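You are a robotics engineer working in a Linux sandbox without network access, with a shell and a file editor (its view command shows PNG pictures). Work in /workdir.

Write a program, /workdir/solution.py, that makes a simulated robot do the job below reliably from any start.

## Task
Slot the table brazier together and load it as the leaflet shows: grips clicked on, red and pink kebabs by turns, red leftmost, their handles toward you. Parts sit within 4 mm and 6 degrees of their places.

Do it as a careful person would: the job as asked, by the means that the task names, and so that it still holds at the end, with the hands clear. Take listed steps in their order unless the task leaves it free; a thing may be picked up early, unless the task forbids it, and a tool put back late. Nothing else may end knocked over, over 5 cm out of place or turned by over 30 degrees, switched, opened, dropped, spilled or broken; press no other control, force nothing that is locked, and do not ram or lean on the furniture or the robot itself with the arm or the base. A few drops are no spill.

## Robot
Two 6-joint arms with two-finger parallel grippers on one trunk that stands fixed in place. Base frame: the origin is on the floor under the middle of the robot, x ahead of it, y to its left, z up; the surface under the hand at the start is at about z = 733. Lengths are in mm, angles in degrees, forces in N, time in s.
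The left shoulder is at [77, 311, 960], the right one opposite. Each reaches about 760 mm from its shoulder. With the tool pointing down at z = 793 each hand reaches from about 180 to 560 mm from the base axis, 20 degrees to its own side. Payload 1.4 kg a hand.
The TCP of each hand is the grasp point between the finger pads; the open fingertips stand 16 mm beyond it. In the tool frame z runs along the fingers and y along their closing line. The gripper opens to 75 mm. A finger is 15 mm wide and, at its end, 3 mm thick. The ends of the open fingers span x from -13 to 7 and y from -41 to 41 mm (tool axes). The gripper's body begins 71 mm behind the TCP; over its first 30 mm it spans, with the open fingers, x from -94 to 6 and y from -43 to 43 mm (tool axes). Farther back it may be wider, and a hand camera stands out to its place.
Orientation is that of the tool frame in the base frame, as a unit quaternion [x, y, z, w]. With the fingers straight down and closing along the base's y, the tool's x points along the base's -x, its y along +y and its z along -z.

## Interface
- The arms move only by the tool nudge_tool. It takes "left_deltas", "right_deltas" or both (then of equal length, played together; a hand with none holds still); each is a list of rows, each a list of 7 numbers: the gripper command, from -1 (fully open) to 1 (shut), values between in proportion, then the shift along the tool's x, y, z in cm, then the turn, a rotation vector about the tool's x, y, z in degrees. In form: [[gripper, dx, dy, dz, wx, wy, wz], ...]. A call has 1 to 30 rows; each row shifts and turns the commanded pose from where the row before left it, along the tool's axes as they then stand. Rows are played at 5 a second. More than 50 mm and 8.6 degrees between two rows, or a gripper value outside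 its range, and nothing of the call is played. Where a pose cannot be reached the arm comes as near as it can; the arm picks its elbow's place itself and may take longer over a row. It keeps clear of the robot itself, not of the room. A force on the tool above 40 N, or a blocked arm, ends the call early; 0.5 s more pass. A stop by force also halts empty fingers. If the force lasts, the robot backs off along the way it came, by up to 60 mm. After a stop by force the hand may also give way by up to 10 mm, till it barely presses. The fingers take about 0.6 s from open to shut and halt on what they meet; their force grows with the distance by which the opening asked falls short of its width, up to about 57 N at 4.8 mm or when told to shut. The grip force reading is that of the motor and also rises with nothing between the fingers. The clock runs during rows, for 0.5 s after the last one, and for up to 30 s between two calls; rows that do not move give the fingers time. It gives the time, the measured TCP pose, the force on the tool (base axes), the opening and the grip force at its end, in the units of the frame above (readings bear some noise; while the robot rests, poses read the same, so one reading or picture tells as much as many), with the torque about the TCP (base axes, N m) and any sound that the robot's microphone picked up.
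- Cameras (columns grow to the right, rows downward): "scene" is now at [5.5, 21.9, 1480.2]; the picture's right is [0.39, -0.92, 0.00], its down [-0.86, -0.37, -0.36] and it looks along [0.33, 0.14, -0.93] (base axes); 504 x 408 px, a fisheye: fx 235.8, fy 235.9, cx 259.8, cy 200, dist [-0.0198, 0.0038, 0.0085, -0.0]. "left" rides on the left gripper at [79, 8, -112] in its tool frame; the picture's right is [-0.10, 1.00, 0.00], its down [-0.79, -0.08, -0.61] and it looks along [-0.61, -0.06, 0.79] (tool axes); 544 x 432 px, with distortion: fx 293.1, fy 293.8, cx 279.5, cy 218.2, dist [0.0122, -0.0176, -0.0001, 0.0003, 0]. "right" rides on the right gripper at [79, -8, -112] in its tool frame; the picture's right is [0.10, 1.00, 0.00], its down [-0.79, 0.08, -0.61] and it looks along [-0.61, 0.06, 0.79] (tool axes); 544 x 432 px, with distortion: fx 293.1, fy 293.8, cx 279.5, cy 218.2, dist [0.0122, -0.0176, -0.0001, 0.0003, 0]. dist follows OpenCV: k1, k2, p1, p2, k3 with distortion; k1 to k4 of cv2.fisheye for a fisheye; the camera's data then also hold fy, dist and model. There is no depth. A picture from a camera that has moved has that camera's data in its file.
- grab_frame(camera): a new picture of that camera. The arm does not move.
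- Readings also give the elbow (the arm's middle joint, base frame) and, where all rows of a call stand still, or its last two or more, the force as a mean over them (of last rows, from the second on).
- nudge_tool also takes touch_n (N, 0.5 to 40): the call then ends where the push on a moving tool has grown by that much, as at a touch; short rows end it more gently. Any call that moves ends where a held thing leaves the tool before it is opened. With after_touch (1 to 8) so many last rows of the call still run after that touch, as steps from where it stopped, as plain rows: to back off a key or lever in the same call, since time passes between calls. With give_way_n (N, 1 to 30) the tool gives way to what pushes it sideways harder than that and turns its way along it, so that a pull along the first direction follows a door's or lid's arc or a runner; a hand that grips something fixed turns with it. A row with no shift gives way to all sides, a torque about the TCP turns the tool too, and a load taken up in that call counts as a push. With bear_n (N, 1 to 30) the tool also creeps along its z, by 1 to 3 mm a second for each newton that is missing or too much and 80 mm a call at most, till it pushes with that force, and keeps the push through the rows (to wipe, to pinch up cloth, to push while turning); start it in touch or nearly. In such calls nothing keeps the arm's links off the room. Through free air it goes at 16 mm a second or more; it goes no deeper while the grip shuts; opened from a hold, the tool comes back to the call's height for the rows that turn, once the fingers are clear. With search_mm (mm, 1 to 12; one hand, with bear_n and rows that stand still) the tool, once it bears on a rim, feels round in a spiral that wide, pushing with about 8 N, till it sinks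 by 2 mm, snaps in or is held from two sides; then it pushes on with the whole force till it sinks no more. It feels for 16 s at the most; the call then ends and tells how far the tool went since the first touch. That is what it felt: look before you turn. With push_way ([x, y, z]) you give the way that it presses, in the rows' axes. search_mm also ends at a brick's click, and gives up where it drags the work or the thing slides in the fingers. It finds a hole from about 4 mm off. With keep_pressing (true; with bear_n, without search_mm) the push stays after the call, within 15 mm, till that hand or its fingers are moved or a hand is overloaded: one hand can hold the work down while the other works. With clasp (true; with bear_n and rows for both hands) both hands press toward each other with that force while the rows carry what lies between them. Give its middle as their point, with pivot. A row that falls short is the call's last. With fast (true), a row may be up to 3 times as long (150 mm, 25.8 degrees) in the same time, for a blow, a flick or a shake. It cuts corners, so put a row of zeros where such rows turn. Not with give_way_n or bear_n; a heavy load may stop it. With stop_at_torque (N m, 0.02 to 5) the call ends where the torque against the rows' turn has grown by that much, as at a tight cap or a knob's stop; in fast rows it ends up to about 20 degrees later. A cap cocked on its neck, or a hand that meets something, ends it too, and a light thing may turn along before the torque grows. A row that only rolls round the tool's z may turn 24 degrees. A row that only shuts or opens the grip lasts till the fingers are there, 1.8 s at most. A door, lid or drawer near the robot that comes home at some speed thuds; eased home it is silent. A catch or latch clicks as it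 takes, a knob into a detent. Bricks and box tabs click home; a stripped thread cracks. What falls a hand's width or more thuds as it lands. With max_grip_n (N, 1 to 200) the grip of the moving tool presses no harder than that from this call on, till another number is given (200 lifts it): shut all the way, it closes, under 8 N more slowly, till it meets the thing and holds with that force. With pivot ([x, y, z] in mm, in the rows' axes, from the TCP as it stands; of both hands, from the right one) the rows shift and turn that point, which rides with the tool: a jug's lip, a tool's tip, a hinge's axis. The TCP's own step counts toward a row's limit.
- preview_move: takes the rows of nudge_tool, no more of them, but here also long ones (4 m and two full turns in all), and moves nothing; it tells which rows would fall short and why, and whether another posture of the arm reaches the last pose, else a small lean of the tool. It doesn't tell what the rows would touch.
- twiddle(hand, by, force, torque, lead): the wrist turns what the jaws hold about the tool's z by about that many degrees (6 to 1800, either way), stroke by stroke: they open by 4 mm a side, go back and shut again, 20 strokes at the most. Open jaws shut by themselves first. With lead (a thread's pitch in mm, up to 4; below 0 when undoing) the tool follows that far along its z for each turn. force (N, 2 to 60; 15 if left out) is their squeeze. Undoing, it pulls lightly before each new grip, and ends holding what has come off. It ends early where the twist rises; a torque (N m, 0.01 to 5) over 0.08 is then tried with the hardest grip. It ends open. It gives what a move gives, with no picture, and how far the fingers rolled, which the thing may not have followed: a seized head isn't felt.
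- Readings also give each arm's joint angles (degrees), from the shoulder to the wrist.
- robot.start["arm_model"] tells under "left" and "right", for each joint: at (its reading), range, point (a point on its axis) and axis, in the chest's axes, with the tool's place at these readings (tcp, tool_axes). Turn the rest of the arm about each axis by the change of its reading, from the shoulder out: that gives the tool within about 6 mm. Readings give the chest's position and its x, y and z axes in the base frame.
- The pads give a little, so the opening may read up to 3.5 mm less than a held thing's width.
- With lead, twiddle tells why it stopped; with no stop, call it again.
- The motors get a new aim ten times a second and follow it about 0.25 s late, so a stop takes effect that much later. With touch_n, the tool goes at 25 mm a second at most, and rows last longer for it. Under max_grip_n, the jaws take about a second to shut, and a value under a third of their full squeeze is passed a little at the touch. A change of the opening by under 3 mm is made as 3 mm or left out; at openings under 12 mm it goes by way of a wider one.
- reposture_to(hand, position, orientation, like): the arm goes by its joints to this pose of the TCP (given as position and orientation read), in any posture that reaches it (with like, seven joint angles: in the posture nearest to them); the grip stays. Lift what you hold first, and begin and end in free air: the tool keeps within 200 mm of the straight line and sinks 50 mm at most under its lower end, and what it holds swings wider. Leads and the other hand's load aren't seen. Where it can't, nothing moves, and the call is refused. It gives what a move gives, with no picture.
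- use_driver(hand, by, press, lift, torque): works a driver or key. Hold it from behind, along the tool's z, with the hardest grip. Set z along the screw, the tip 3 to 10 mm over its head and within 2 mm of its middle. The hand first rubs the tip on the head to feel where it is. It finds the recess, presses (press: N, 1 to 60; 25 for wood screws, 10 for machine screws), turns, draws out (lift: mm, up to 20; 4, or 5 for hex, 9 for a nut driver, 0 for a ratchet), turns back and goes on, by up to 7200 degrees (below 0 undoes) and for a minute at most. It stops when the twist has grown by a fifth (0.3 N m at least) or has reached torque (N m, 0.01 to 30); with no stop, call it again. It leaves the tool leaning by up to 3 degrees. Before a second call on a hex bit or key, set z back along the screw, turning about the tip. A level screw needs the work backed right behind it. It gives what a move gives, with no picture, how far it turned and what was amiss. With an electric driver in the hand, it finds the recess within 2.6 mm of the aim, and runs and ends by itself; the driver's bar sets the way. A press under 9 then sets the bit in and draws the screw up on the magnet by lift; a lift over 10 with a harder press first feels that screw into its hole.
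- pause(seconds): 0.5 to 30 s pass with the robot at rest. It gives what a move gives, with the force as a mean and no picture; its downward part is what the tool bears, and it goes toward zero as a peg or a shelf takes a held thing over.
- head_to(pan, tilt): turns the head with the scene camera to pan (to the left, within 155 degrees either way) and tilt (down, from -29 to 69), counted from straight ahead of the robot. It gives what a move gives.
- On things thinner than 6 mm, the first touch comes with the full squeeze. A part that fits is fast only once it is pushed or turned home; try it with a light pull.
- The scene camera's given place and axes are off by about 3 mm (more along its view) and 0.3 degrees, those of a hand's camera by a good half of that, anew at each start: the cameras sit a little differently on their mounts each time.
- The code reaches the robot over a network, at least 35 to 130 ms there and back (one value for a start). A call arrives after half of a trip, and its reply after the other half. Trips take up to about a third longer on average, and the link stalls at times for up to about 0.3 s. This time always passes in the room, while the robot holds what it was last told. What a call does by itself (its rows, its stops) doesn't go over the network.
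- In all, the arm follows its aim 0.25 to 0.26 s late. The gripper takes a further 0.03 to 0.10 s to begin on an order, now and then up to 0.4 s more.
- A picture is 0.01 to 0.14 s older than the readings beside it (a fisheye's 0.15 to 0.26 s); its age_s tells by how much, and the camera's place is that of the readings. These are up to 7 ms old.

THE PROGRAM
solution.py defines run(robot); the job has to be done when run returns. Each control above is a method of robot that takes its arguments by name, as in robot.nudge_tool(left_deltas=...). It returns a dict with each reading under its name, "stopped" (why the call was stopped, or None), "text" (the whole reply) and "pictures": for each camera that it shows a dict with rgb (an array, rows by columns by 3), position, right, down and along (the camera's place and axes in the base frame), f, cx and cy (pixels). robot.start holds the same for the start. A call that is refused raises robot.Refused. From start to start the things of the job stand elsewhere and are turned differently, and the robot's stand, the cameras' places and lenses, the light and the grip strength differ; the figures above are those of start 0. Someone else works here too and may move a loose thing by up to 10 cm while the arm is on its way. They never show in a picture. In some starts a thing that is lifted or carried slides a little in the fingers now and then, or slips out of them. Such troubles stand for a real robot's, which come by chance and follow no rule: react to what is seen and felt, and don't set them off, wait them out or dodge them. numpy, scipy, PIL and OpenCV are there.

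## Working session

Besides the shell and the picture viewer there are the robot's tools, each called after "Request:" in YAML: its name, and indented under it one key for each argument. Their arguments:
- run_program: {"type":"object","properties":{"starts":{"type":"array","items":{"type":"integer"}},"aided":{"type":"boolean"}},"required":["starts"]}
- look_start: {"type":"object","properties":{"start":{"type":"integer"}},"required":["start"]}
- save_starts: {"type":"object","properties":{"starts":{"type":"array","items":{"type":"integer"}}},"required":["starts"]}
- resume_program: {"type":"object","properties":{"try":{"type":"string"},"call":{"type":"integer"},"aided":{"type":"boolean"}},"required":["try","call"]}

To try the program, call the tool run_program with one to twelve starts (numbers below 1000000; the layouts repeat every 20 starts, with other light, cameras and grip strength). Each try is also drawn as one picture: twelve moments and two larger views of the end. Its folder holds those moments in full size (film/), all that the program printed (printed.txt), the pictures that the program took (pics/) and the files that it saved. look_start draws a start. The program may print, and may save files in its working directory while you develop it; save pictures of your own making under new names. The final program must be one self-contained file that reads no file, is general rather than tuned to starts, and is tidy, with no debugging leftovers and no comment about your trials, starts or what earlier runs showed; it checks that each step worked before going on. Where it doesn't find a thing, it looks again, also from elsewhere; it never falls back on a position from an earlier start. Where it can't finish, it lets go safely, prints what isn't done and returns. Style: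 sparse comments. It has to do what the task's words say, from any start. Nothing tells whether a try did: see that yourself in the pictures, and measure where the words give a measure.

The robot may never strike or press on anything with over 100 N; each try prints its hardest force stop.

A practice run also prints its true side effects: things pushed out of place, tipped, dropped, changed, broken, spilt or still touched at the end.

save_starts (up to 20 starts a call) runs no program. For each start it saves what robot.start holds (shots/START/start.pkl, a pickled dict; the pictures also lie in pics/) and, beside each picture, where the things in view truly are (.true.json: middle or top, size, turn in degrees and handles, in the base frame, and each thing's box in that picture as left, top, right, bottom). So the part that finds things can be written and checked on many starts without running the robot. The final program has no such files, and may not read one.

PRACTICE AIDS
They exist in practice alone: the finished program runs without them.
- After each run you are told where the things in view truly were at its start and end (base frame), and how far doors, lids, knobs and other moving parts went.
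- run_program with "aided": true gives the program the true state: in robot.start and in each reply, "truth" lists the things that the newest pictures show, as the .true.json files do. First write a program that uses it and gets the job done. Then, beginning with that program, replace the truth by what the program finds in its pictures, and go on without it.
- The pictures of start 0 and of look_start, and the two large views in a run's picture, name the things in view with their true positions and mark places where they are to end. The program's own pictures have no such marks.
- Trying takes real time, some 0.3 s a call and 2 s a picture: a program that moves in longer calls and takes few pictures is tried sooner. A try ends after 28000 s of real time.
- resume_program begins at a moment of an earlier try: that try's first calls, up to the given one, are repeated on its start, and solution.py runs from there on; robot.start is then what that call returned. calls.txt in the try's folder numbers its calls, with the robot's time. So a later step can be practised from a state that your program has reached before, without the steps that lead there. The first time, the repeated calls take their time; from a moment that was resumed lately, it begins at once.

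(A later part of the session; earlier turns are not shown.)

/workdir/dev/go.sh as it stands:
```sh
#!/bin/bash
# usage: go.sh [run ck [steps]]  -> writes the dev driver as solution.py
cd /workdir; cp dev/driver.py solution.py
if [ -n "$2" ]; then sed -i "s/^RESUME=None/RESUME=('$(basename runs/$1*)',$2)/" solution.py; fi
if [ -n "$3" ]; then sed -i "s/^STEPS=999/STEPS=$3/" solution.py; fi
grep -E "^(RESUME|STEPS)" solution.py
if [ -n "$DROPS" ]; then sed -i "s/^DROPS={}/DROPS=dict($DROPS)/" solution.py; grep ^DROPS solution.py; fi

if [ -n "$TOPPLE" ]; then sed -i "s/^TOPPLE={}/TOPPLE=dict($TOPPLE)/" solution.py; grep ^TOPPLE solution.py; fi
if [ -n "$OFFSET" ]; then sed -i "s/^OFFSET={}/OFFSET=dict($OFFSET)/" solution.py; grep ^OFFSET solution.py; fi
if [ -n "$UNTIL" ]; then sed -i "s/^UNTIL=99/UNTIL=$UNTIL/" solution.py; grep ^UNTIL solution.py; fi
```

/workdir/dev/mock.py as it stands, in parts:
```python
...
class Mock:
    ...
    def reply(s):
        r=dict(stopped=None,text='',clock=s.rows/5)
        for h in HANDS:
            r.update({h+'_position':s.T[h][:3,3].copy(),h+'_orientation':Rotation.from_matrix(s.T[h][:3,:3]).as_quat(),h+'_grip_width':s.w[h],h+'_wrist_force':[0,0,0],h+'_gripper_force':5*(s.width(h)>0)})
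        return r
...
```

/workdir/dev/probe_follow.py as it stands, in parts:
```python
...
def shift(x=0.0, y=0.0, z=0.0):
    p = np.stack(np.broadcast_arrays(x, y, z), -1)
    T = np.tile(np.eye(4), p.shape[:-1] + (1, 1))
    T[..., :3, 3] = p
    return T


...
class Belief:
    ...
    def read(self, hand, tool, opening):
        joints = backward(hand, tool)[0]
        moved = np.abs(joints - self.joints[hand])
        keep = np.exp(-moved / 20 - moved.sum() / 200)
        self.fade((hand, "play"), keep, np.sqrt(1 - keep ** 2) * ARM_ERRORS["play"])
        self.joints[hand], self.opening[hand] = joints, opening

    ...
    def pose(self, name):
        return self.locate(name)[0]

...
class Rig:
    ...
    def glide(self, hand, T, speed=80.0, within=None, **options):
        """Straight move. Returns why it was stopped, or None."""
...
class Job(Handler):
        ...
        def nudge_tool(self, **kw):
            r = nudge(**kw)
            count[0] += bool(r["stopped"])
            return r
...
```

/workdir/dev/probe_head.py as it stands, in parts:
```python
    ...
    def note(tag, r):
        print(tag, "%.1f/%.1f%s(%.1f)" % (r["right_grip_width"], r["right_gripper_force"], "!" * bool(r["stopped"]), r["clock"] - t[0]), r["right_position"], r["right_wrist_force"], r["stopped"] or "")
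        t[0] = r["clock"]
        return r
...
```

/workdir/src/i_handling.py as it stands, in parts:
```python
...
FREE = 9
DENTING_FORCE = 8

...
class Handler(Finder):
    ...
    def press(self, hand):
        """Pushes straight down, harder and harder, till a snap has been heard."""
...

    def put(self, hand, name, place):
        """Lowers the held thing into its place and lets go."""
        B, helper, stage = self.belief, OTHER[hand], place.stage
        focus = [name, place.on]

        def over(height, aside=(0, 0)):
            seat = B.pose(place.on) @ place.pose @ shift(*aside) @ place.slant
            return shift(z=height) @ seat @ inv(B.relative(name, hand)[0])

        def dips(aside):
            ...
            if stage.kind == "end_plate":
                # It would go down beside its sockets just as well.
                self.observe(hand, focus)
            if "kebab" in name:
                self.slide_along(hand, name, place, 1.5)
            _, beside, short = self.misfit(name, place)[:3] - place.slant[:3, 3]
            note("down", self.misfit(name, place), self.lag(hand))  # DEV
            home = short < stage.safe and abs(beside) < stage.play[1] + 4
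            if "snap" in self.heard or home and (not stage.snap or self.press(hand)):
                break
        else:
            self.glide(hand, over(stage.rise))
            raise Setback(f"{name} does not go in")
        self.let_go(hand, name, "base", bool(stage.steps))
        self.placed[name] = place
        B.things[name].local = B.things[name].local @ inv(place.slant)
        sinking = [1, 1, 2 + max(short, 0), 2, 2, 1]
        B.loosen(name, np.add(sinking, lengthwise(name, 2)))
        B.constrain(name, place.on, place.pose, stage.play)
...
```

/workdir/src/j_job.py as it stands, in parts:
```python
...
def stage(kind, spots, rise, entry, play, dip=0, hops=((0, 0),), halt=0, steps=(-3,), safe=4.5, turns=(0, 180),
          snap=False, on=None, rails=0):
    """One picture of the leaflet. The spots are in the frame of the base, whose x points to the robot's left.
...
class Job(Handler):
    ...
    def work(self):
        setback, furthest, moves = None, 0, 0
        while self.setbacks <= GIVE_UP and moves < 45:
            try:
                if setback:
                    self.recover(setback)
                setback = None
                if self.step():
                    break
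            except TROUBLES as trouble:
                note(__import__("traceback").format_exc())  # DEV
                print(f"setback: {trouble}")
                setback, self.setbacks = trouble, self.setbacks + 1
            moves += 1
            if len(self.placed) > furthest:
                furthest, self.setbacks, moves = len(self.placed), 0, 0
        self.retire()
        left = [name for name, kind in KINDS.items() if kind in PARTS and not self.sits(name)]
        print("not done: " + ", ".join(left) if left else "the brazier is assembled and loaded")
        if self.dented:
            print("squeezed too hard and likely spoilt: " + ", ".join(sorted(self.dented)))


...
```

View /tmp/m526.png

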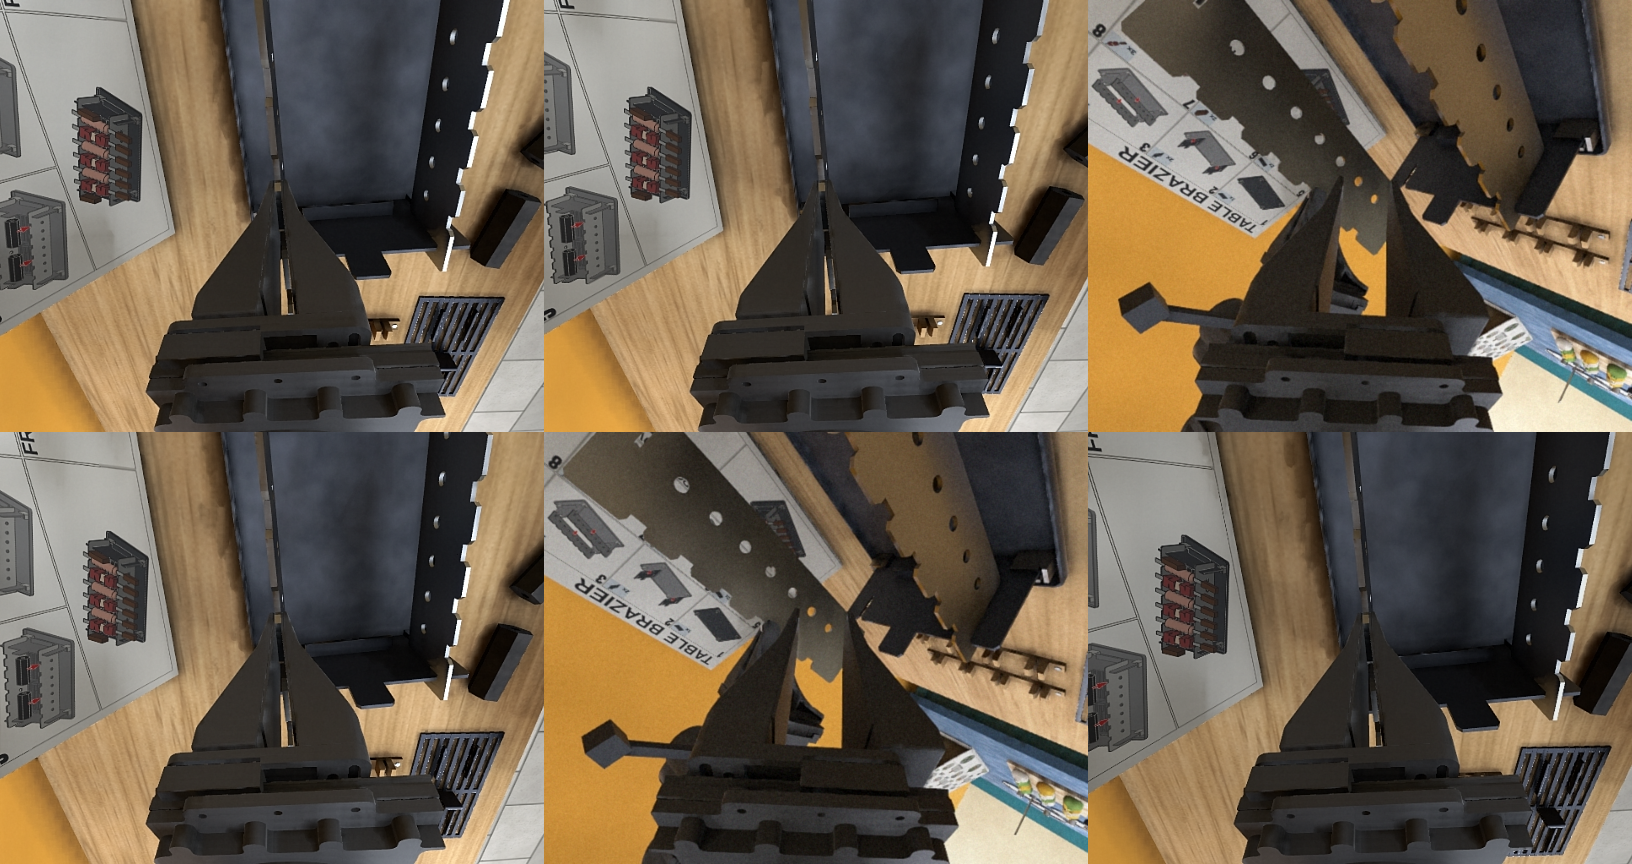

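Request:
run_program:
  starts: [526]
  aided: true

```text
start 526: the program ran to its end; ended at 315 s after 177 calls; force stops 0; side effects: none; picture: runs/136_start526/film.png
truly, at the start (base frame, mm): brazier base middle [488.0, 82.0, 747.0], turned -91.0 degrees; brazier end plate middle [500.0, 430.0, 801.0], turned -90.0 degrees; notched side plate middle [390.0, 430.0, 776.0], turned -90.0 degrees; brazier end plate middle [601.0, 370.0, 750.0], turned 76.0 degrees; notched side plate middle [445.0, 430.0, 776.0], turned -90.0 degrees; coal grate middle [287.0, 454.0, 749.0], turned -91.0 degrees; charcoal briquette middle [279.0, 224.0, 749.0], turned -100.0 degrees; charcoal briquette middle [249.0, 109.0, 749.0], turned -126.0 degrees; lamb cube kebab middle [448.0, -150.0, 751.0], turned -91.0 degrees; minced kebab middle [447.0, -244.0, 751.0], turned -91.0 degrees; lamb cube kebab middle [448.0, -197.0, 751.0], turned -91.0 degrees; minced kebab middle [445.0, -385.0, 751.0], turned -91.0 degrees; lamb cube kebab middle [445.0, -338.0, 751.0], turned -91.0 degrees; minced kebab middle [446.0, -291.0, 751.0], turned -91.0 degrees; wooden carrying grip middle [291.0, -44.0, 739.0], turned -136.0 degrees; wooden carrying grip middle [217.0, -283.0, 739.0], turned -33.0 degrees
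truly, at the end (base frame, mm): brazier base middle [474.0, 75.0, 747.0], turned -86.0 degrees; brazier end plate middle [466.0, 197.0, 803.0], turned -176.0 degrees; notched side plate middle [410.0, 71.0, 808.0], turned 94.0 degrees; brazier end plate middle [483.0, -47.0, 803.0], turned 4.0 degrees; notched side plate middle [540.0, 80.0, 808.0], turned 94.0 degrees; coal grate middle [287.0, 454.0, 749.0], turned -91.0 degrees; charcoal briquette middle [279.0, 224.0, 749.0], turned -100.0 degrees; charcoal briquette middle [249.0, 109.0, 749.0], turned -126.0 degrees; lamb cube kebab middle [448.0, -150.0, 751.0], turned -91.0 degrees; minced kebab middle [447.0, -244.0, 751.0], turned -91.0 degrees; lamb cube kebab middle [448.0, -197.0, 751.0], turned -91.0 degrees; minced kebab middle [445.0, -385.0, 751.0], turned -91.0 degrees; lamb cube kebab middle [445.0, -338.0, 751.0], turned -91.0 degrees; minced kebab middle [446.0, -291.0, 751.0], turned -91.0 degrees; wooden carrying grip middle [291.0, -44.0, 739.0], turned -136.0 degrees; wooden carrying grip middle [217.0, -283.0, 739.0], turned -33.0 degrees
```

```bash
cd /workdir && cat > solution.py <<'E'
import numpy as np
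from scipy.spatial.transform import Rotation
def show(tag, r, truth=True):
    print(tag, r["left_position"], "F", r["left_wrist_force"], "T", r["left_torque"], r["left_grip_width"], r.get("stopped"))
    for t in (r.get("truth") or []) if truth else []:
        if "plate" in t["name"] or "base" in t["name"]:
            print("   ", t["name"], t["centre"], t["yaw"], t["tilt"])
def run(robot):
    show("start", robot.start, False)
    show("scene", robot.grab_frame(camera="scene"))
    robot.grab_frame(camera="left"); robot.grab_frame(camera="right")
    R = Rotation.from_quat(robot.start["left_orientation"]).as_matrix()
    for k in range(7):
        r = robot.nudge_tool(left_deltas=[[1, *map(float, R.T @ (0, 0, 1.2)), 0, 0, 0], [1, 0, 0, 0, 0, 0, 0]])
        show(k, r, False)
        if k % 2 == 0: show("scene", robot.grab_frame(camera="scene"))
E
sed -n 1,45p src/j_job.py; python3 dev/lg.py 136 120 | grep -v "^  \(swung\|fit\)" | tail -60
```

```text
from i_handling import *  # DEV


# ---------------------------------------------------------------- job

def stage(kind, spots, rise, entry, play, dip=0, hops=((0, 0),), halt=0, steps=(-3,), safe=4.5, turns=(0, 180),
          snap=False, on=None, rails=0):
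    """One picture of the leaflet. The spots are in the frame of the base, whose x points to the robot's left.
    A part comes in from `rise` above its spot, meets its guides at `entry` and is within them `dip` lower; if it
    catches, it is tried a little aside, by each of the `hops`. It is aimed anew at the height `halt`, with the
    fingertips no lower than `rails` over the table, and goes on down by the heights in `steps`. It may be let go
    below `safe`, from where its weight takes it home, and is left with `play`."""
    return SimpleNamespace(**locals())


def notches(xs):
    return [shift(x, 0, FLOOR + SIDE_RISE + NOTCH + 1) @ turn("z", -90) for x in xs]


AROUND = ((0, 0), (0, 1.5), (0, -1.5), (2, 0), (-2, 0))
ACROSS = [(0, y) for y in (0, 0.7, -0.7, 1.4, -1.4, 0, 2.1, -2.1)]
STAGES = [
    stage("end_plate", [shift(x, 0, FLOOR) @ turn("z", 90) for x in (END_X, -END_X)], 55, 20,
          (0.6, 0.5, 0.6, 1, 0.2, 0.3), 10, AROUND, safe=9),
    stage("side_plate", [shift(0, y, FLOOR + SIDE_RISE) for y in (SIDE_Y, -SIDE_Y)], 96, 65,
          (0.7, 0.7, 0.6, 1, 0.2, 0.3), 10, AROUND, 42, (24, 10, -3), 18),
    stage("grate", [shift(0, 0, FLOOR + LEDGE)], 100, 70, (FREE, FREE, 0.6, 0.2, 0.2, FREE), 10, halt=7),
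    stage("briquette", [shift(x, 0, FLOOR + LEDGE + 18.8) for x in (68, -68)], 90, 12,
          (FREE, FREE, 0.7, 2, 0.5, FREE), halt=2, steps=(), safe=14, rails=FLOOR + LEDGE + 15),
    stage("grip", [shift(x, 0, FLOOR + TAB_TOP - 16) @ turn("z", 90) for x in (END_X, -END_X)], 50, 16,
          (1, 0.5, 1, 1, 1, 1), 5, ACROSS, safe=9.5, snap=True, on="end_plate"),
    stage("red_kebab", notches(NOTCHES[::-2]), 45, 8, (FREE, 1, 0.7, 3, 0.5, 0.7), steps=(-1.5,), turns=(0,)),
    stage("pink_kebab", notches(NOTCHES[-2::-2]), 45, 8, (FREE, 1, 0.7, 3, 0.5, 0.7), steps=(-1.5,), turns=(0,))]
# A skewer that is on edge is let go at a slant, from where it tips flat.
SLANTS = [shift(0, 1.6 * side, 5) @ turn("x", 21 * side) for side in (1, -1)]
PARTS = [stage.kind for stage in STAGES]
PASSING, GIVE_UP = 6.0, 7
SMALL = ("briquette", "grip")
MOVABLE = SMALL + ("grate",)
TROUBLES = (Setback, ArithmeticError, LookupError, ValueError)


def by_air(kind, g):
    """Whether a thing held in this grasp goes straight to the other hand, rather than by way of the table."""
    return "plate" in kind or g.style == "ends"
  at grasp [0.8 -0.5 0.7]
  closed 2.7 54.0 [-0.3 0.4 0. 0. 0.4 -0.1]
  in hand 2.7 [0.1 -0. -0.2 -0.2 0.2 0. ]
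CK 125 E1 clock 237 t=199 M327
  put side_plate1 left ('side_plate', 0) [0.5 inf]
  blind [-0.4 1. 72. 0.3 0.1 0.1]
  mouth [-0.3 1.3 71.6 0.3 0. -0.1] [0.3 0.3 0.3 0.1 0.1 0.1]
  dip (0, 0) [1. 0.6 54.2 0. -0.2 0.3] [-0.6 0.9 -0.8]
  halt 42 [0.7 0.4 42. 0. -0.2 0.3]
  halt [0.7 0.4 42. 0. -0.2 0.3]
  down [0.3 -0.1 -1.1 -0. 0.1 -0.3] [0. 0.4 1.9]
  placed [-0.1 0.1 -0.4 0.3 0. -0.2]
CK 145 S1 clock 265 t=234 M327
  choose ('left', 'side_plate2') flat [1.9 0. 47.7 -0. -162. -0. ] 2.9
  at grasp [0.5 -0.1 0.3]
  closed 2.7 53.7 [0.3 0. -0.9 0. 0.1 -0.3]
  in hand 2.7 [0.6 -0. -1. -0.1 0.1 -0. ]
CK 154 S1 clock 281 t=245 M327
  put side_plate2 left ('side_plate', 1) [2.4 inf]
  blind [0.3 -1.2 75.1 -0.2 0.2 0. ]
  mouth [0.6 -0.8 74.9 -0.3 0.2 -0. ] [0.2 0.3 0.2 0.1 0.1 0.1]
  dip (0, 0) [-0.2 0.7 53.2 -0.1 0. -0. ] [-0.7 -0.3 -1.8]
  halt 42 [0.3 0.2 43.5 -0.3 0.1 0.1]
  halt [0. 0.4 41.2 -0.1 -0.2 -0.2]
  down [-0.2 -0.3 -1.3 0.2 0. 0. ] [0.4 -0.2 1.7]
  placed [0.1 0. -0.2 -0.3 0.1 0.1]
CK 177 S2 clock 315 t=287 M327
CK 177 end t=287 M327
```

Request:
resume_program:
  try: "135_start526"
  call: 183
  aided: true

```text
start 526: the program crashed; ended at 336 s after 1 calls; force stops 0; side effects: mangal side is still touched; picture: runs/137_start526/film.png
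truly, at the start (base frame, mm): brazier base middle [488.0, 82.0, 747.0], turned -91.0 degrees; brazier end plate middle [500.0, 430.0, 801.0], turned -90.0 degrees; notched side plate middle [390.0, 430.0, 776.0], turned -90.0 degrees; brazier end plate middle [601.0, 370.0, 750.0], turned 76.0 degrees; notched side plate middle [445.0, 430.0, 776.0], turned -90.0 degrees; coal grate middle [287.0, 454.0, 749.0], turned -91.0 degrees; charcoal briquette middle [279.0, 224.0, 749.0], turned -100.0 degrees; charcoal briquette middle [249.0, 109.0, 749.0], turned -126.0 degrees; lamb cube kebab middle [448.0, -150.0, 751.0], turned -91.0 degrees; minced kebab middle [447.0, -244.0, 751.0], turned -91.0 degrees; lamb cube kebab middle [448.0, -197.0, 751.0], turned -91.0 degrees; minced kebab middle [445.0, -385.0, 751.0], turned -91.0 degrees; lamb cube kebab middle [445.0, -338.0, 751.0], turned -91.0 degrees; minced kebab middle [446.0, -291.0, 751.0], turned -91.0 degrees; wooden carrying grip middle [291.0, -44.0, 739.0], turned -136.0 degrees; wooden carrying grip middle [217.0, -283.0, 739.0], turned -33.0 degrees
truly, at the end (base frame, mm): brazier base middle [473.0, 73.0, 747.0], turned -86.0 degrees; brazier end plate middle [465.0, 194.0, 804.0], turned -176.0 degrees; notched side plate middle [409.0, 68.0, 809.0], turned 94.0 degrees; brazier end plate middle [482.0, -49.0, 804.0], turned 4.0 degrees; notched side plate middle [538.0, 76.0, 827.0], turned 94.0 degrees; coal grate middle [287.0, 454.0, 749.0], turned -91.0 degrees; charcoal briquette middle [279.0, 224.0, 749.0], turned -100.0 degrees; charcoal briquette middle [249.0, 109.0, 749.0], turned -126.0 degrees; lamb cube kebab middle [448.0, -150.0, 751.0], turned -91.0 degrees; minced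 kebab middle [447.0, -244.0, 751.0], turned -91.0 degrees; lamb cube kebab middle [448.0, -197.0, 751.0], turned -91.0 degrees; wooden carrying grip middle [291.0, -44.0, 739.0], turned -136.0 degrees; wooden carrying grip middle [217.0, -283.0, 739.0], turned -33.0 degrees; leaflet middle [752.0, 22.0, 866.0], turned -91.0 degrees; enamel kebab tray middle [446.0, -268.0, 739.0], turned -91.0 degrees
start [537.6, 107.2, 865.0] F [-0.8, 1.0, 9.4] T [0.49, -0.44, 0.2] 2.7 None
Traceback (most recent call last):
  File "solution.py", line 10, in run
    show("scene", robot.grab_frame(camera="scene"))
    ~~~~^^^^^^^^^^^^^^^^^^^^^^^^^^^^^^^^^^^^^^^^^^^
  File "solution.py", line 4, in show
    print(tag, r["left_position"], "F", r["left_wrist_force"], "T", r["left_torque"], r["left_grip_width"], r.get("stopped"))
               ~^^^^^^^^^^^^^^^^^
KeyError: 'left_position'
```

```bash
cd /workdir && cat > solution.py <<'E'
import numpy as np, os
from scipy.spatial.transform import Rotation
def show(tag, r):
    if "left_position" in r: print(tag, r["left_position"], "F", r["left_wrist_force"], "T", r["left_torque"], r["left_grip_width"], r.get("stopped"))
    else: print("    ", *["%s %s/%s" % (np.round(t["centre"]).tolist(), t["yaw"], t["tilt"]) for t in r.get("truth") or [] if "plate" in t["name"] or "base" in t["name"]])
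def run(robot):
    mode = ["lift", "open", "push"][(int(os.getcwd().split("/")[-1][:3]) - 138) % 3]
    show(mode, robot.start)
    show("scene", robot.grab_frame(camera="scene"))
    R = Rotation.from_quat(robot.start["left_orientation"]).as_matrix()
    for k in range(dict(lift=6, open=1, push=4)[mode]):
        g, dz = dict(lift=(1, 1.2), open=(0.41, 0), push=(1, -0.6))[mode]
        r = robot.nudge_tool(left_deltas=[[g, *map(float, R.T @ (0, 0, dz)), 0, 0, 0], [g, 0, 0, 0, 0, 0, 0]])
        show(k, r)
        show("scene", robot.grab_frame(camera="scene"))
E
```

```text
(no output)
```

Request:
resume_program:
  try: "135_start526"
  call: 183
  aided: true

```text
start 526: the program ran to its end; ended at 342 s after 13 calls; force stops 0; side effects: mangal side is still touched; picture: runs/138_start526/film.png
truly, at the start (base frame, mm): brazier base middle [488.0, 82.0, 747.0], turned -91.0 degrees; brazier end plate middle [500.0, 430.0, 801.0], turned -90.0 degrees; notched side plate middle [390.0, 430.0, 776.0], turned -90.0 degrees; brazier end plate middle [601.0, 370.0, 750.0], turned 76.0 degrees; notched side plate middle [445.0, 430.0, 776.0], turned -90.0 degrees; coal grate middle [287.0, 454.0, 749.0], turned -91.0 degrees; charcoal briquette middle [279.0, 224.0, 749.0], turned -100.0 degrees; charcoal briquette middle [249.0, 109.0, 749.0], turned -126.0 degrees; lamb cube kebab middle [448.0, -150.0, 751.0], turned -91.0 degrees; minced kebab middle [447.0, -244.0, 751.0], turned -91.0 degrees; lamb cube kebab middle [448.0, -197.0, 751.0], turned -91.0 degrees; minced kebab middle [445.0, -385.0, 751.0], turned -91.0 degrees; lamb cube kebab middle [445.0, -338.0, 751.0], turned -91.0 degrees; minced kebab middle [446.0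, -291.0, 751.0], turned -91.0 degrees; wooden carrying grip middle [291.0, -44.0, 739.0], turned -136.0 degrees; wooden carrying grip middle [217.0, -283.0, 739.0], turned -33.0 degrees
truly, at the end (base frame, mm): brazier base middle [494.0, 97.0, 759.0], turned -87.0 degrees; brazier end plate middle [482.0, 216.0, 815.0], turned -177.0 degrees; notched side plate middle [422.0, 92.0, 812.0], turned 93.0 degrees; brazier end plate middle [493.0, -28.0, 814.0], turned 3.0 degrees; notched side plate middle [549.0, 94.0, 850.0], turned 93.0 degrees; coal grate middle [287.0, 454.0, 749.0], turned -91.0 degrees; charcoal briquette middle [279.0, 224.0, 749.0], turned -100.0 degrees; charcoal briquette middle [249.0, 109.0, 749.0], turned -126.0 degrees; lamb cube kebab middle [448.0, -150.0, 751.0], turned -91.0 degrees; minced kebab middle [447.0, -244.0, 751.0], turned -91.0 degrees; lamb cube kebab middle [448.0, -197.0, 751.0], turned -91.0 degrees; wooden carrying grip middle [291.0, -44.0, 739.0], turned -136.0 degrees; wooden carrying grip middle [217.0, -283.0, 739.0], turned -33.0 degrees; leaflet middle [752.0, 22.0, 866.0], turned -91.0 degrees; enamel kebab tray middle [446.0, -268.0, 739.0], turned -91.0 degrees
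lift [537.6, 107.2, 865.0] F [-0.8, 1.0, 9.4] T [0.49, -0.44, 0.2] 2.7 None
     [473.0, 73.0, 747.0] -86.0/0 [465.0, 194.0, 804.0] -176.0/2 [409.0, 68.0, 809.0] 94.0/0 [538.0, 76.0, 827.0] 94.0/4
0 [538.2, 107.8, 867.1] F [-14.3, 2.5, -5.4] T [-0.22, -0.46, 0.12] 2.7 None
     [473.0, 73.0, 747.0] -86.0/0 [465.0, 194.0, 804.0] -176.0/2 [409.0, 68.0, 809.0] 94.0/0 [538.0, 76.0, 827.0] 94.0/4
1 [538.5, 109.2, 869.7] F [-7.7, -1.6, -14.6] T [-0.3, -0.59, 0.22] 2.7 None
     [473.0, 73.0, 747.0] -86.0/0 [465.0, 194.0, 804.0] -176.0/2 [409.0, 68.0, 809.0] 94.0/0 [538.0, 76.0, 828.0] 94.0/5
2 [540.6, 113.4, 876.2] F [-12.4, 0.1, -21.9] T [-0.37, -0.49, 0.13] 2.7 None
     [476.0, 82.0, 747.0] -86.0/0 [467.0, 202.0, 804.0] -176.0/2 [411.0, 75.0, 809.0] 94.0/0 [541.0, 82.0, 832.0] 94.0/6
3 [541.9, 118.4, 883.4] F [0.5, -3.0, -23.0] T [-0.25, -0.61, 0.08] 3.1 None
     [481.0, 88.0, 751.0] -86.0/2 [472.0, 208.0, 807.0] -176.0/3 [414.0, 82.0, 810.0] 93.0/2 [543.0, 87.0, 837.0] 94.0/6
4 [541.0, 120.0, 893.4] F [-11.4, 0.8, -24.7] T [-0.25, -0.74, -0.02] 3.9 None
     [487.0, 92.0, 756.0] -87.0/6 [477.0, 211.0, 812.0] -177.0/6 [417.0, 87.0, 811.0] 92.0/6 [544.0, 89.0, 847.0] 93.0/7
5 [544.3, 123.7, 899.2] F [19.2, -4.5, -23.8] T [-0.22, -0.75, -0.11] 3.9 None
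     [494.0, 97.0, 759.0] -87.0/7 [482.0, 216.0, 815.0] -177.0/7 [422.0, 92.0, 812.0] 93.0/7 [549.0, 94.0, 850.0] 93.0/8
```

Request:
resume_program:
  try: "135_start526"
  call: 183
  aided: true

```text
start 526: the program ran to its end; ended at 338 s after 3 calls; force stops 0; side effects: none; picture: runs/139_start526/film.png
truly, at the start (base frame, mm): brazier base middle [488.0, 82.0, 747.0], turned -91.0 degrees; brazier end plate middle [500.0, 430.0, 801.0], turned -90.0 degrees; notched side plate middle [390.0, 430.0, 776.0], turned -90.0 degrees; brazier end plate middle [601.0, 370.0, 750.0], turned 76.0 degrees; notched side plate middle [445.0, 430.0, 776.0], turned -90.0 degrees; coal grate middle [287.0, 454.0, 749.0], turned -91.0 degrees; charcoal briquette middle [279.0, 224.0, 749.0], turned -100.0 degrees; charcoal briquette middle [249.0, 109.0, 749.0], turned -126.0 degrees; lamb cube kebab middle [448.0, -150.0, 751.0], turned -91.0 degrees; minced kebab middle [447.0, -244.0, 751.0], turned -91.0 degrees; lamb cube kebab middle [448.0, -197.0, 751.0], turned -91.0 degrees; minced kebab middle [445.0, -385.0, 751.0], turned -91.0 degrees; lamb cube kebab middle [445.0, -338.0, 751.0], turned -91.0 degrees; minced kebab middle [446.0, -291.0, 751.0], turned -91.0 degrees; wooden carrying grip middle [291.0, -44.0, 739.0], turned -136.0 degrees; wooden carrying grip middle [217.0, -283.0, 739.0], turned -33.0 degrees
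truly, at the end (base frame, mm): brazier base middle [473.0, 73.0, 747.0], turned -86.0 degrees; brazier end plate middle [465.0, 195.0, 803.0], turned -176.0 degrees; notched side plate middle [409.0, 68.0, 809.0], turned 94.0 degrees; notched side plate middle [537.0, 78.0, 809.0], turned 94.0 degrees; coal grate middle [287.0, 454.0, 749.0], turned -91.0 degrees; charcoal briquette middle [279.0, 224.0, 749.0], turned -100.0 degrees; charcoal briquette middle [249.0, 109.0, 749.0], turned -126.0 degrees; lamb cube kebab middle [448.0, -150.0, 751.0], turned -91.0 degrees; minced kebab middle [447.0, -244.0, 751.0], turned -91.0 degrees; lamb cube kebab middle [448.0, -197.0, 751.0], turned -91.0 degrees; wooden carrying grip middle [291.0, -44.0, 739.0], turned -136.0 degrees; wooden carrying grip middle [217.0, -283.0, 739.0], turned -33.0 degrees; leaflet middle [752.0, 22.0, 866.0], turned -91.0 degrees; enamel kebab tray middle [446.0, -268.0, 739.0], turned -91.0 degrees
open [537.6, 107.2, 865.0] F [-0.8, 1.0, 9.4] T [0.49, -0.44, 0.2] 2.7 None
     [473.0, 73.0, 747.0] -86.0/0 [465.0, 194.0, 804.0] -176.0/2 [409.0, 68.0, 809.0] 94.0/0 [538.0, 76.0, 827.0] 94.0/4
0 [537.8, 107.5, 866.7] F [-2.1, 0.3, -0.2] T [0.04, -0.01, 0.0] 21.8 None
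     [473.0, 73.0, 747.0] -86.0/0 [465.0, 195.0, 803.0] -176.0/0 [409.0, 68.0, 809.0] 94.0/0 [537.0, 78.0, 809.0] 94.0/0
```

Request:
resume_program:
  try: "135_start526"
  call: 183
  aided: true

```text
start 526: the program ran to its end; ended at 340 s after 9 calls; force stops 0; side effects: mangal side is still touched; picture: runs/140_start526/film.png
truly, at the start (base frame, mm): brazier base middle [488.0, 82.0, 747.0], turned -91.0 degrees; brazier end plate middle [500.0, 430.0, 801.0], turned -90.0 degrees; notched side plate middle [390.0, 430.0, 776.0], turned -90.0 degrees; brazier end plate middle [601.0, 370.0, 750.0], turned 76.0 degrees; notched side plate middle [445.0, 430.0, 776.0], turned -90.0 degrees; coal grate middle [287.0, 454.0, 749.0], turned -91.0 degrees; charcoal briquette middle [279.0, 224.0, 749.0], turned -100.0 degrees; charcoal briquette middle [249.0, 109.0, 749.0], turned -126.0 degrees; lamb cube kebab middle [448.0, -150.0, 751.0], turned -91.0 degrees; minced kebab middle [447.0, -244.0, 751.0], turned -91.0 degrees; lamb cube kebab middle [448.0, -197.0, 751.0], turned -91.0 degrees; minced kebab middle [445.0, -385.0, 751.0], turned -91.0 degrees; lamb cube kebab middle [445.0, -338.0, 751.0], turned -91.0 degrees; minced kebab middle [446.0, -291.0, 751.0], turned -91.0 degrees; wooden carrying grip middle [291.0, -44.0, 739.0], turned -136.0 degrees; wooden carrying grip middle [217.0, -283.0, 739.0], turned -33.0 degrees
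truly, at the end (base frame, mm): brazier base middle [473.0, 73.0, 747.0], turned -86.0 degrees; brazier end plate middle [465.0, 194.0, 804.0], turned -176.0 degrees; notched side plate middle [409.0, 68.0, 809.0], turned 94.0 degrees; notched side plate middle [538.0, 77.0, 809.0], turned 94.0 degrees; coal grate middle [287.0, 454.0, 749.0], turned -91.0 degrees; charcoal briquette middle [279.0, 224.0, 749.0], turned -100.0 degrees; charcoal briquette middle [249.0, 109.0, 749.0], turned -126.0 degrees; lamb cube kebab middle [448.0, -150.0, 751.0], turned -91.0 degrees; minced kebab middle [447.0, -244.0, 751.0], turned -91.0 degrees; lamb cube kebab middle [448.0, -197.0, 751.0], turned -91.0 degrees; wooden carrying grip middle [291.0, -44.0, 739.0], turned -136.0 degrees; wooden carrying grip middle [217.0, -283.0, 739.0], turned -33.0 degrees; leaflet middle [752.0, 22.0, 866.0], turned -91.0 degrees; enamel kebab tray middle [446.0, -268.0, 739.0], turned -91.0 degrees
push [537.6, 107.2, 865.0] F [-0.8, 1.0, 9.4] T [0.49, -0.44, 0.2] 2.7 None
     [473.0, 73.0, 747.0] -86.0/0 [465.0, 194.0, 804.0] -176.0/2 [409.0, 68.0, 809.0] 94.0/0 [538.0, 76.0, 827.0] 94.0/4
0 [537.3, 105.8, 862.7] F [-0.9, 1.5, 13.9] T [0.54, -0.49, 0.27] 2.7 None
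     [473.0, 73.0, 747.0] -86.0/0 [465.0, 193.0, 804.0] -176.0/2 [409.0, 67.0, 809.0] 94.0/0 [538.0, 75.0, 826.0] 94.0/5
1 [536.5, 109.2, 850.3] F [3.8, 2.3, 8.4] T [0.06, -0.34, 0.05] 2.7 None
     [473.0, 73.0, 747.0] -86.0/0 [465.0, 195.0, 804.0] -176.0/1 [409.0, 68.0, 809.0] 94.0/0 [538.0, 77.0, 815.0] 94.0/2
2 [536.4, 109.2, 847.1] F [0.5, 2.9, 10.5] T [0.26, -0.38, 0.11] 2.7 None
     [473.0, 73.0, 747.0] -86.0/0 [465.0, 194.0, 804.0] -176.0/1 [409.0, 68.0, 809.0] 94.0/0 [538.0, 77.0, 812.0] 94.0/2
3 [536.3, 109.1, 842.8] F [1.2, 2.7, 12.3] T [0.28, -0.55, 0.19] 2.7 None
     [473.0, 73.0, 747.0] -86.0/0 [465.0, 194.0, 804.0] -176.0/1 [409.0, 68.0, 809.0] 94.0/0 [538.0, 77.0, 809.0] 94.0/2
```

```bash
cd /workdir && cp bak/solution_ctx28.py solution.py; sed -n 143,160p src/b_shapes.py; grep -n "SIDE_RISE\b.*=\|SIDE_RISE," src/b_shapes.py | head -3; sed -n 405,510p src/j_job.py
```

```text
def side_plate_shape():
    s = Shape()
    half = [(117, 0), (120, 3), (120, 30), (124, 30), (124, 3), (127, 0), (140, 0), (140, 71), (136, 75)]
    for x in NOTCHES[:2:-1]:
        half += [(x + 9, 75), (x + 6, NOTCH), (x - 6, NOTCH), (x - 9, 75)]
    s.prism(mirrored(half), (-1.5, 1.5), ANY, UPRIGHT)
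    for x, _, z in HOLES:
        s.prism(circle(4.5, 8, x, z)[::-1], (-1.5, 1.5), ANY, UPRIGHT)
    for xs, zs in [((-120, 120), (0, 30)), ((124, 140), (0, 30)), ((-140, -124), (0, 30)), ((-140, 140), (30, NOTCH))]:
        s.block(xs, (-1.5, 1.5), zs, ANY)
    for a, b in zip((-148,) + NOTCHES, NOTCHES + (148,)):
        s.block((a + 8, b - 8), (-1.5, 1.5), (NOTCH, 75), ANY)
    return s.finish()


def grate_shape():
    s = Shape()
    s.prism(mirrored([(113.7, -58.4), (113.7, 58.4)]), (0, 3), DARK, face=7)
110:FLOOR, END_X, SIDE_Y, LEDGE, TAB_TOP, SIDE_RISE, NOTCH = 9.0, 122.0, 65.0, 35.0, 125.0, 30.0, 67.0
        elif kind != "end_plate" or not any(map(self.draw_near, names)):
            raise Setback(f"no way to take the {kind} to its place")

    def straighten(self, name):
        """Takes hold of a part that lies a little to one side on its seat, lightly if a skewer, and shifts it."""
        B, place, choices = self.belief, self.placed[name], grasps(KINDS[name])
        choices.force[choices.force < 200] = 4
        hand, g = cheapest(choices, [rate(B, hand, name, B.pose(name), choices) for hand in HANDS], name)
        self.seize(hand, name, g)
        try:
            self.slide_along(hand, name, place, 0.8)
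        finally:
            self.let_go(hand, name, "base")
            B.loosen(name, [1.5] * 6)
            B.constrain(name, place.on, place.pose, place.stage.play)
        self.glide(hand, shift(z=45) @ B.pose(hand))
        self.confirm(name, hand, "scene")
        note("straightened", self.misfit(name, place))  # DEV

    def centre_grate(self):
        """Looks closely at the grate, whose rails will guide the briquettes, and shifts it if it is off."""
        B, shots, self.centred = self.belief, [], True
        B.loosen("grate", [2, 2, 0, 0, 0, 1])
        for _ in range(2):
            self.glance(carry(B.pose("grate"), B.shape("grate").corners), shots, (230, 330))
        note("grate at", self.misfit("grate", self.placed["grate"]), B.spread("grate", "base"))  # DEV
        if norm(self.misfit("grate", self.placed["grate"])[:2] / (2, 1.3)) > 1:
            self.straighten("grate")

    def sits(self, name, overhang=0):
        if name not in self.placed or name not in self.belief.things or name in self.belief.on_edge:
            return False
        misfit = np.maximum(np.abs(self.misfit(name, self.placed[name])) - lengthwise(name, overhang), 0)
        return norm(misfit[:3]) < 3.2 and norm(misfit[3:]) < 5

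    def reconsider(self, name):
        """Settles by pictures from two sides whether a part is off its place or only seemed to be."""
        B, place, shots = self.belief, self.placed[name], []
        B.loosen(name, [2] * 6, shift(*centre(B, name)))
        B.loosen(name, lengthwise(name, 4))
        for _ in range(2):
            self.glance(carry(B.pose(name), B.shape(name).corners), shots, (230, 330))
        seated = copy.deepcopy(B)
        seated.on_edge.discard(name)
        seated.put(name, KINDS[name], B.relative(place.on, "base")[0] @ place.pose, [0.6] * 6, "base")
        seated.loosen(name, lengthwise(name, 5))
        trials = [(recall(seated, shots, name) + 0.04, seated), (max(recall(B, shots, name), 0.6), B)]
        note("reconsider", name, [round(t[0], 2) for t in trials], self.misfit(name, place))  # DEV
        adopt_best(B, trials)

    def reopen(self):
        """Counts the parts that do not sit in their places as not placed."""
        for name in list(self.placed):
            if name in self.belief.things and not self.sits(name):
                self.reconsider(name)
            if not self.sits(name, 18):
                print(f"{name} does not sit right")
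                del self.placed[name]
        self.centred &= "grate" in self.placed

    def check(self):
        """Looks the finished brazier over from two sides, and from more till all the skewers have been measured."""
        B, shots, names = self.belief, [], self.belief.named("grip", "red_kebab", "pink_kebab")
        for name in self.placed:
            B.loosen(name, [0.7] * 6, shift(*centre(B, name)))
            B.loosen(name, lengthwise(name, 5))
        for k in range(5):
            unsure = [name for name in names if k < 2 or B.spread(name, "base")[0] > 1]
            points = [carry(B.pose(name), B.shape(name).corners) for name in unsure]
            if unsure and self.glance(np.vstack(points), shots, (280, 380)):
                for name in unsure:
                    found = track(B, self.view, name, self.slack(name))
                    note("check", name, round(found.seen), round(found.quality, 2), self.misfit(name, self.placed[name]), B.spread(name, "base")[:1])  # DEV
                    if found.seen > 15 and found.quality < 0.4:
                        raise Lost(name)
        self.reopen()

    def step(self):
        """Makes the next move. Returns whether the job is done."""
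        B = self.belief
        if "base" not in B.things or not self.calibrated:
            self.search(*COUNTS)
            return False
        self.reopen()
        holding = [(hand, name) for hand in HANDS for name in B.held(hand)]
        if not holding:
            self.route = [] if self.placed else plan_slide(B, 1.0 * self.slides)
        due, astray = next(filter(self.places, STAGES), None), [name for name in self.placed if not self.sits(name)]
        if holding:
            self.carry_on(*holding[0], due)
        elif blockers(B, self.route):
            self.clear_away(blockers(B, self.route)[0])
        elif self.route:
            self.slides += 1
            self.slide_base(self.route)
        elif "grate" in self.placed and not self.centred:
            self.centre_grate()
        elif astray:
            self.straighten(astray[0])
        elif due:
            self.fetch(self.places(due))
        else:
            self.check()
            return all(map(self.sits, self.placed)) and not any(map(self.places, STAGES))
        return False
```

```bash
cd /workdir && python3 - <<'E'
p='src/i_handling.py'; s=open(p).read()
old='''    def put(self, hand, name, place):
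'''
new='''    def wedged(self, hand):
        """Whether the held plate holds the hand back at a short pull, as it does when it is cocked in its slots."""
        T = self.belief.pose(hand)
        self.glide(hand, shift(z=16) @ T, 30, contact=True)
        note("pull", (self.belief.pose(hand) - T)[2, 3], self.reply[hand + "_wrist_force"])  # DEV
        return (self.belief.pose(hand) - T)[2, 3] < 10

'''+old
assert s.count(old)==1
s=s.replace(old,new)
old='''            if "snap" in self.heard or home and (not stage.snap or self.press(hand)):
                break
'''
new=old+'''            if stage.kind == "side_plate" and short < stage.halt and self.wedged(hand):
                # Pulled any harder it would lift the brazier; let go, it rights itself.
                break
'''
assert s.count(old)==1
s=s.replace(old,new)
s=s.replace("DENTING_FORCE = 8","DENTING_FORCE = 8")
open(p,'w').write(s)
p='src/j_job.py'; s=open(p).read()
s=s.replace("42, (24, 10, -3), 18),","42, (24, 10, -3), 24),")
s=s.replace("squeezed too hard and likely spoilt: ","squeezed hard and perhaps dented: ")
open(p,'w').write(s)
E
OFFSET="side_plate=(4.5,0,0)" UNTIL=5 bash dev/go.sh 136 154 3
```

```text
RESUME=('136_start526',154)
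STEPS=3
OFFSET=dict(side_plate=(4.5,0,0))
UNTIL=5
```

Request:
resume_program:
  try: "136_start526"
  call: 154
  aided: true

```text
start 526: the program ran to its end; ended at 373 s after 64 calls; force stops 0; side effects: none; picture: runs/141_start526/film.png
truly, at the start (base frame, mm): brazier base middle [488.0, 82.0, 747.0], turned -91.0 degrees; brazier end plate middle [500.0, 430.0, 801.0], turned -90.0 degrees; notched side plate middle [390.0, 430.0, 776.0], turned -90.0 degrees; brazier end plate middle [601.0, 370.0, 750.0], turned 76.0 degrees; notched side plate middle [445.0, 430.0, 776.0], turned -90.0 degrees; coal grate middle [287.0, 454.0, 749.0], turned -91.0 degrees; charcoal briquette middle [279.0, 224.0, 749.0], turned -100.0 degrees; charcoal briquette middle [249.0, 109.0, 749.0], turned -126.0 degrees; lamb cube kebab middle [448.0, -150.0, 751.0], turned -91.0 degrees; minced kebab middle [447.0, -244.0, 751.0], turned -91.0 degrees; lamb cube kebab middle [448.0, -197.0, 751.0], turned -91.0 degrees; minced kebab middle [445.0, -385.0, 751.0], turned -91.0 degrees; lamb cube kebab middle [445.0, -338.0, 751.0], turned -91.0 degrees; minced kebab middle [446.0, -291.0, 751.0], turned -91.0 degrees; wooden carrying grip middle [291.0, -44.0, 739.0], turned -136.0 degrees; wooden carrying grip middle [217.0, -283.0, 739.0], turned -33.0 degrees
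truly, at the end (base frame, mm): brazier base middle [474.0, 75.0, 747.0], turned -86.0 degrees; brazier end plate middle [466.0, 197.0, 803.0], turned -176.0 degrees; notched side plate middle [410.0, 71.0, 808.0], turned 94.0 degrees; brazier end plate middle [483.0, -47.0, 803.0], turned 4.0 degrees; notched side plate middle [539.0, 80.0, 808.0], turned 94.0 degrees; coal grate middle [475.0, 76.0, 791.0], turned -86.0 degrees; charcoal briquette middle [279.0, 224.0, 749.0], turned -100.0 degrees; charcoal briquette middle [249.0, 109.0, 749.0], turned -126.0 degrees; lamb cube kebab middle [448.0, -150.0, 751.0], turned -91.0 degrees; minced kebab middle [447.0, -244.0, 751.0], turned -91.0 degrees; lamb cube kebab middle [448.0, -197.0, 751.0], turned -91.0 degrees; minced kebab middle [445.0, -385.0, 751.0], turned -91.0 degrees; lamb cube kebab middle [445.0, -338.0, 751.0], turned -91.0 degrees; minced kebab middle [446.0, -291.0, 751.0], turned -91.0 degrees; wooden carrying grip middle [291.0, -44.0, 739.0], turned -136.0 degrees; wooden carrying grip middle [217.0, -283.0, 739.0], turned -33.0 degrees
```

```bash
cd /workdir && python3 dev/lg.py 141 | grep -v "^  \(swung\|fit\)" | tail -50
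```

```text
CK 154 S1 clock 281 t=177 M104
  put side_plate2 left ('side_plate', 1) [2.4 inf]
  OFFSET side_plate2
  blind [-0.4 0.1 72.7 0.1 0. 0.3]
  mouth [-0.1 0. 73.3 0.1 0. 0.3] [0.2 0.3 0.2 0.1 0.1 0.1]
  dip (0, 0) [-0.9 0.7 55.1 -0.2 0.1 -0.2] [-0.6 -0.8 0.1]
  halt 42 [0. 0.6 42. -0.2 0.1 -0. ]
  halt [0. 0.6 42. -0.2 0.1 -0. ]
  down [-4.3 1.1 25.7 0.1 1.6 -0.1] [-0.7 -3. 15.5]
  pull 15.971851031405436 [1.6, 0.1, -6.5]
  blind [-0.9 -0.2 76. -0. 0.1 -0.2]
  mouth [1.7 -0.8 75.8 -0.1 -1.5 -0.2] [0.2 0.3 0.3 0.1 0.2 0.1]
  dip (0, 0) [-1.3 0.3 51.7 0.1 -0.1 0. ] [0.1 -1.3 -3.3]
  halt 42 [-1.6 0.7 42.4 -0. 0.1 -0. ]
  halt [-0.2 0.3 41.6 -0. -0.1 -0. ]
  down [-1.8 -0.4 -0.6 -0.5 0.4 -0. ] [0.2 -1.4 2.4]
  placed [-3.9 -0.1 -0.2 -0.6 0.4 -0.5]
CK 190 S2 clock 330 t=242 M183
  choose ('left', 'grate') flat [0. -1.4 23.8 -118.7 118.7 16.7] 1.0
  at grasp [-1.2 -0.5 -1.7]
  closed 5.9 54.5 [-1.7 0.7 -1.2 -0. -0.2 0.1]
  in hand 5.9 [-1.6 0. -1. -0.1 -0.3 0. ]
CK 199 S2 clock 346 t=254 M183
  put grate left ('grate', 0) [inf 0.5]
  blind [-0.1 0.6 81.3 0.2 -0.3 0.1]
  mouth [0.1 0.3 81.2 -0.2 -0.2 0. ] [0.2 0.3 0.2 0.1 0.1 0.1]
  dip (0, 0) [0.8 -0.1 59. -0. 0.2 -0. ] [-0. -0.8 -0.9]
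  halt 7 [0.2 1.1 6.8 0.2 0.1 0.1]
  halt [0.7 0.7 7.9 -0.1 0.1 0.1]
  down [-0.4 -0.1 -1. 0.1 0.1 -0.3] [-0.1 0.4 2. ]
  placed [-0.9 -0.3 0.2 0. 0.1 -0.5]
CK 218 G clock 373 t=280 M183
CK 218 end t=280 M183
```

```bash
cd /workdir && OFFSET="side_plate=((-6,6.5,-4.5)[int(os.getcwd().split(chr(47))[-1][:3])%3],0,0)" UNTIL=5 bash dev/go.sh 136 154 2
```

```text
RESUME=('136_start526',154)
STEPS=2
OFFSET=dict(side_plate=((-6,6.5,-4.5)[int(os.getcwd().split(chr(47))[-1][:3])%3],0,0))
UNTIL=5
```

Request:
resume_program:
  try: "136_start526"
  call: 154
  aided: true

```text
start 526: the program ran to its end; ended at 385 s after 74 calls; force stops 0; side effects: none; picture: runs/142_start526/film.png
truly, at the start (base frame, mm): brazier base middle [488.0, 82.0, 747.0], turned -91.0 degrees; brazier end plate middle [500.0, 430.0, 801.0], turned -90.0 degrees; notched side plate middle [390.0, 430.0, 776.0], turned -90.0 degrees; brazier end plate middle [601.0, 370.0, 750.0], turned 76.0 degrees; notched side plate middle [445.0, 430.0, 776.0], turned -90.0 degrees; coal grate middle [287.0, 454.0, 749.0], turned -91.0 degrees; charcoal briquette middle [279.0, 224.0, 749.0], turned -100.0 degrees; charcoal briquette middle [249.0, 109.0, 749.0], turned -126.0 degrees; lamb cube kebab middle [448.0, -150.0, 751.0], turned -91.0 degrees; minced kebab middle [447.0, -244.0, 751.0], turned -91.0 degrees; lamb cube kebab middle [448.0, -197.0, 751.0], turned -91.0 degrees; minced kebab middle [445.0, -385.0, 751.0], turned -91.0 degrees; lamb cube kebab middle [445.0, -338.0, 751.0], turned -91.0 degrees; minced kebab middle [446.0, -291.0, 751.0], turned -91.0 degrees; wooden carrying grip middle [291.0, -44.0, 739.0], turned -136.0 degrees; wooden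 carrying grip middle [217.0, -283.0, 739.0], turned -33.0 degrees
truly, at the end (base frame, mm): brazier base middle [474.0, 75.0, 747.0], turned -86.0 degrees; brazier end plate middle [466.0, 197.0, 803.0], turned -176.0 degrees; notched side plate middle [410.0, 71.0, 808.0], turned 94.0 degrees; brazier end plate middle [483.0, -47.0, 803.0], turned 4.0 degrees; notched side plate middle [539.0, 80.0, 808.0], turned 94.0 degrees; coal grate middle [287.0, 454.0, 749.0], turned -91.0 degrees; charcoal briquette middle [279.0, 224.0, 749.0], turned -100.0 degrees; charcoal briquette middle [249.0, 109.0, 749.0], turned -126.0 degrees; lamb cube kebab middle [448.0, -150.0, 751.0], turned -91.0 degrees; minced kebab middle [447.0, -244.0, 751.0], turned -91.0 degrees; lamb cube kebab middle [448.0, -197.0, 751.0], turned -91.0 degrees; minced kebab middle [445.0, -385.0, 751.0], turned -91.0 degrees; lamb cube kebab middle [445.0, -338.0, 751.0], turned -91.0 degrees; minced kebab middle [446.0, -291.0, 751.0], turned -91.0 degrees; wooden carrying grip middle [291.0, -44.0, 739.0], turned -136.0 degrees; wooden carrying grip middle [217.0, -283.0, 739.0], turned -33.0 degrees
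setback: side_plate2 does not go in
```

Request:
resume_program:
  try: "136_start526"
  call: 154
  aided: true

```text
start 526: the program ran to its end; ended at 378 s after 67 calls; force stops 0; side effects: none; picture: runs/143_start526/film.png
truly, at the start (base frame, mm): brazier base middle [488.0, 82.0, 747.0], turned -91.0 degrees; brazier end plate middle [500.0, 430.0, 801.0], turned -90.0 degrees; notched side plate middle [390.0, 430.0, 776.0], turned -90.0 degrees; brazier end plate middle [601.0, 370.0, 750.0], turned 76.0 degrees; notched side plate middle [445.0, 430.0, 776.0], turned -90.0 degrees; coal grate middle [287.0, 454.0, 749.0], turned -91.0 degrees; charcoal briquette middle [279.0, 224.0, 749.0], turned -100.0 degrees; charcoal briquette middle [249.0, 109.0, 749.0], turned -126.0 degrees; lamb cube kebab middle [448.0, -150.0, 751.0], turned -91.0 degrees; minced kebab middle [447.0, -244.0, 751.0], turned -91.0 degrees; lamb cube kebab middle [448.0, -197.0, 751.0], turned -91.0 degrees; minced kebab middle [445.0, -385.0, 751.0], turned -91.0 degrees; lamb cube kebab middle [445.0, -338.0, 751.0], turned -91.0 degrees; minced kebab middle [446.0, -291.0, 751.0], turned -91.0 degrees; wooden carrying grip middle [291.0, -44.0, 739.0], turned -136.0 degrees; wooden carrying grip middle [217.0, -283.0, 739.0], turned -33.0 degrees
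truly, at the end (base frame, mm): brazier base middle [474.0, 75.0, 747.0], turned -86.0 degrees; brazier end plate middle [466.0, 197.0, 803.0], turned -176.0 degrees; notched side plate middle [410.0, 71.0, 808.0], turned 94.0 degrees; brazier end plate middle [483.0, -47.0, 803.0], turned 4.0 degrees; notched side plate middle [539.0, 80.0, 808.0], turned 94.0 degrees; coal grate middle [287.0, 454.0, 749.0], turned -91.0 degrees; charcoal briquette middle [279.0, 224.0, 749.0], turned -100.0 degrees; charcoal briquette middle [249.0, 109.0, 749.0], turned -126.0 degrees; lamb cube kebab middle [448.0, -150.0, 751.0], turned -91.0 degrees; minced kebab middle [447.0, -244.0, 751.0], turned -91.0 degrees; lamb cube kebab middle [448.0, -197.0, 751.0], turned -91.0 degrees; minced kebab middle [445.0, -385.0, 751.0], turned -91.0 degrees; lamb cube kebab middle [445.0, -338.0, 751.0], turned -91.0 degrees; minced kebab middle [446.0, -291.0, 751.0], turned -91.0 degrees; wooden carrying grip middle [291.0, -44.0, 739.0], turned -136.0 degrees; wooden carrying grip middle [217.0, -283.0, 739.0], turned -33.0 degrees
setback: side_plate2 does not go in
```

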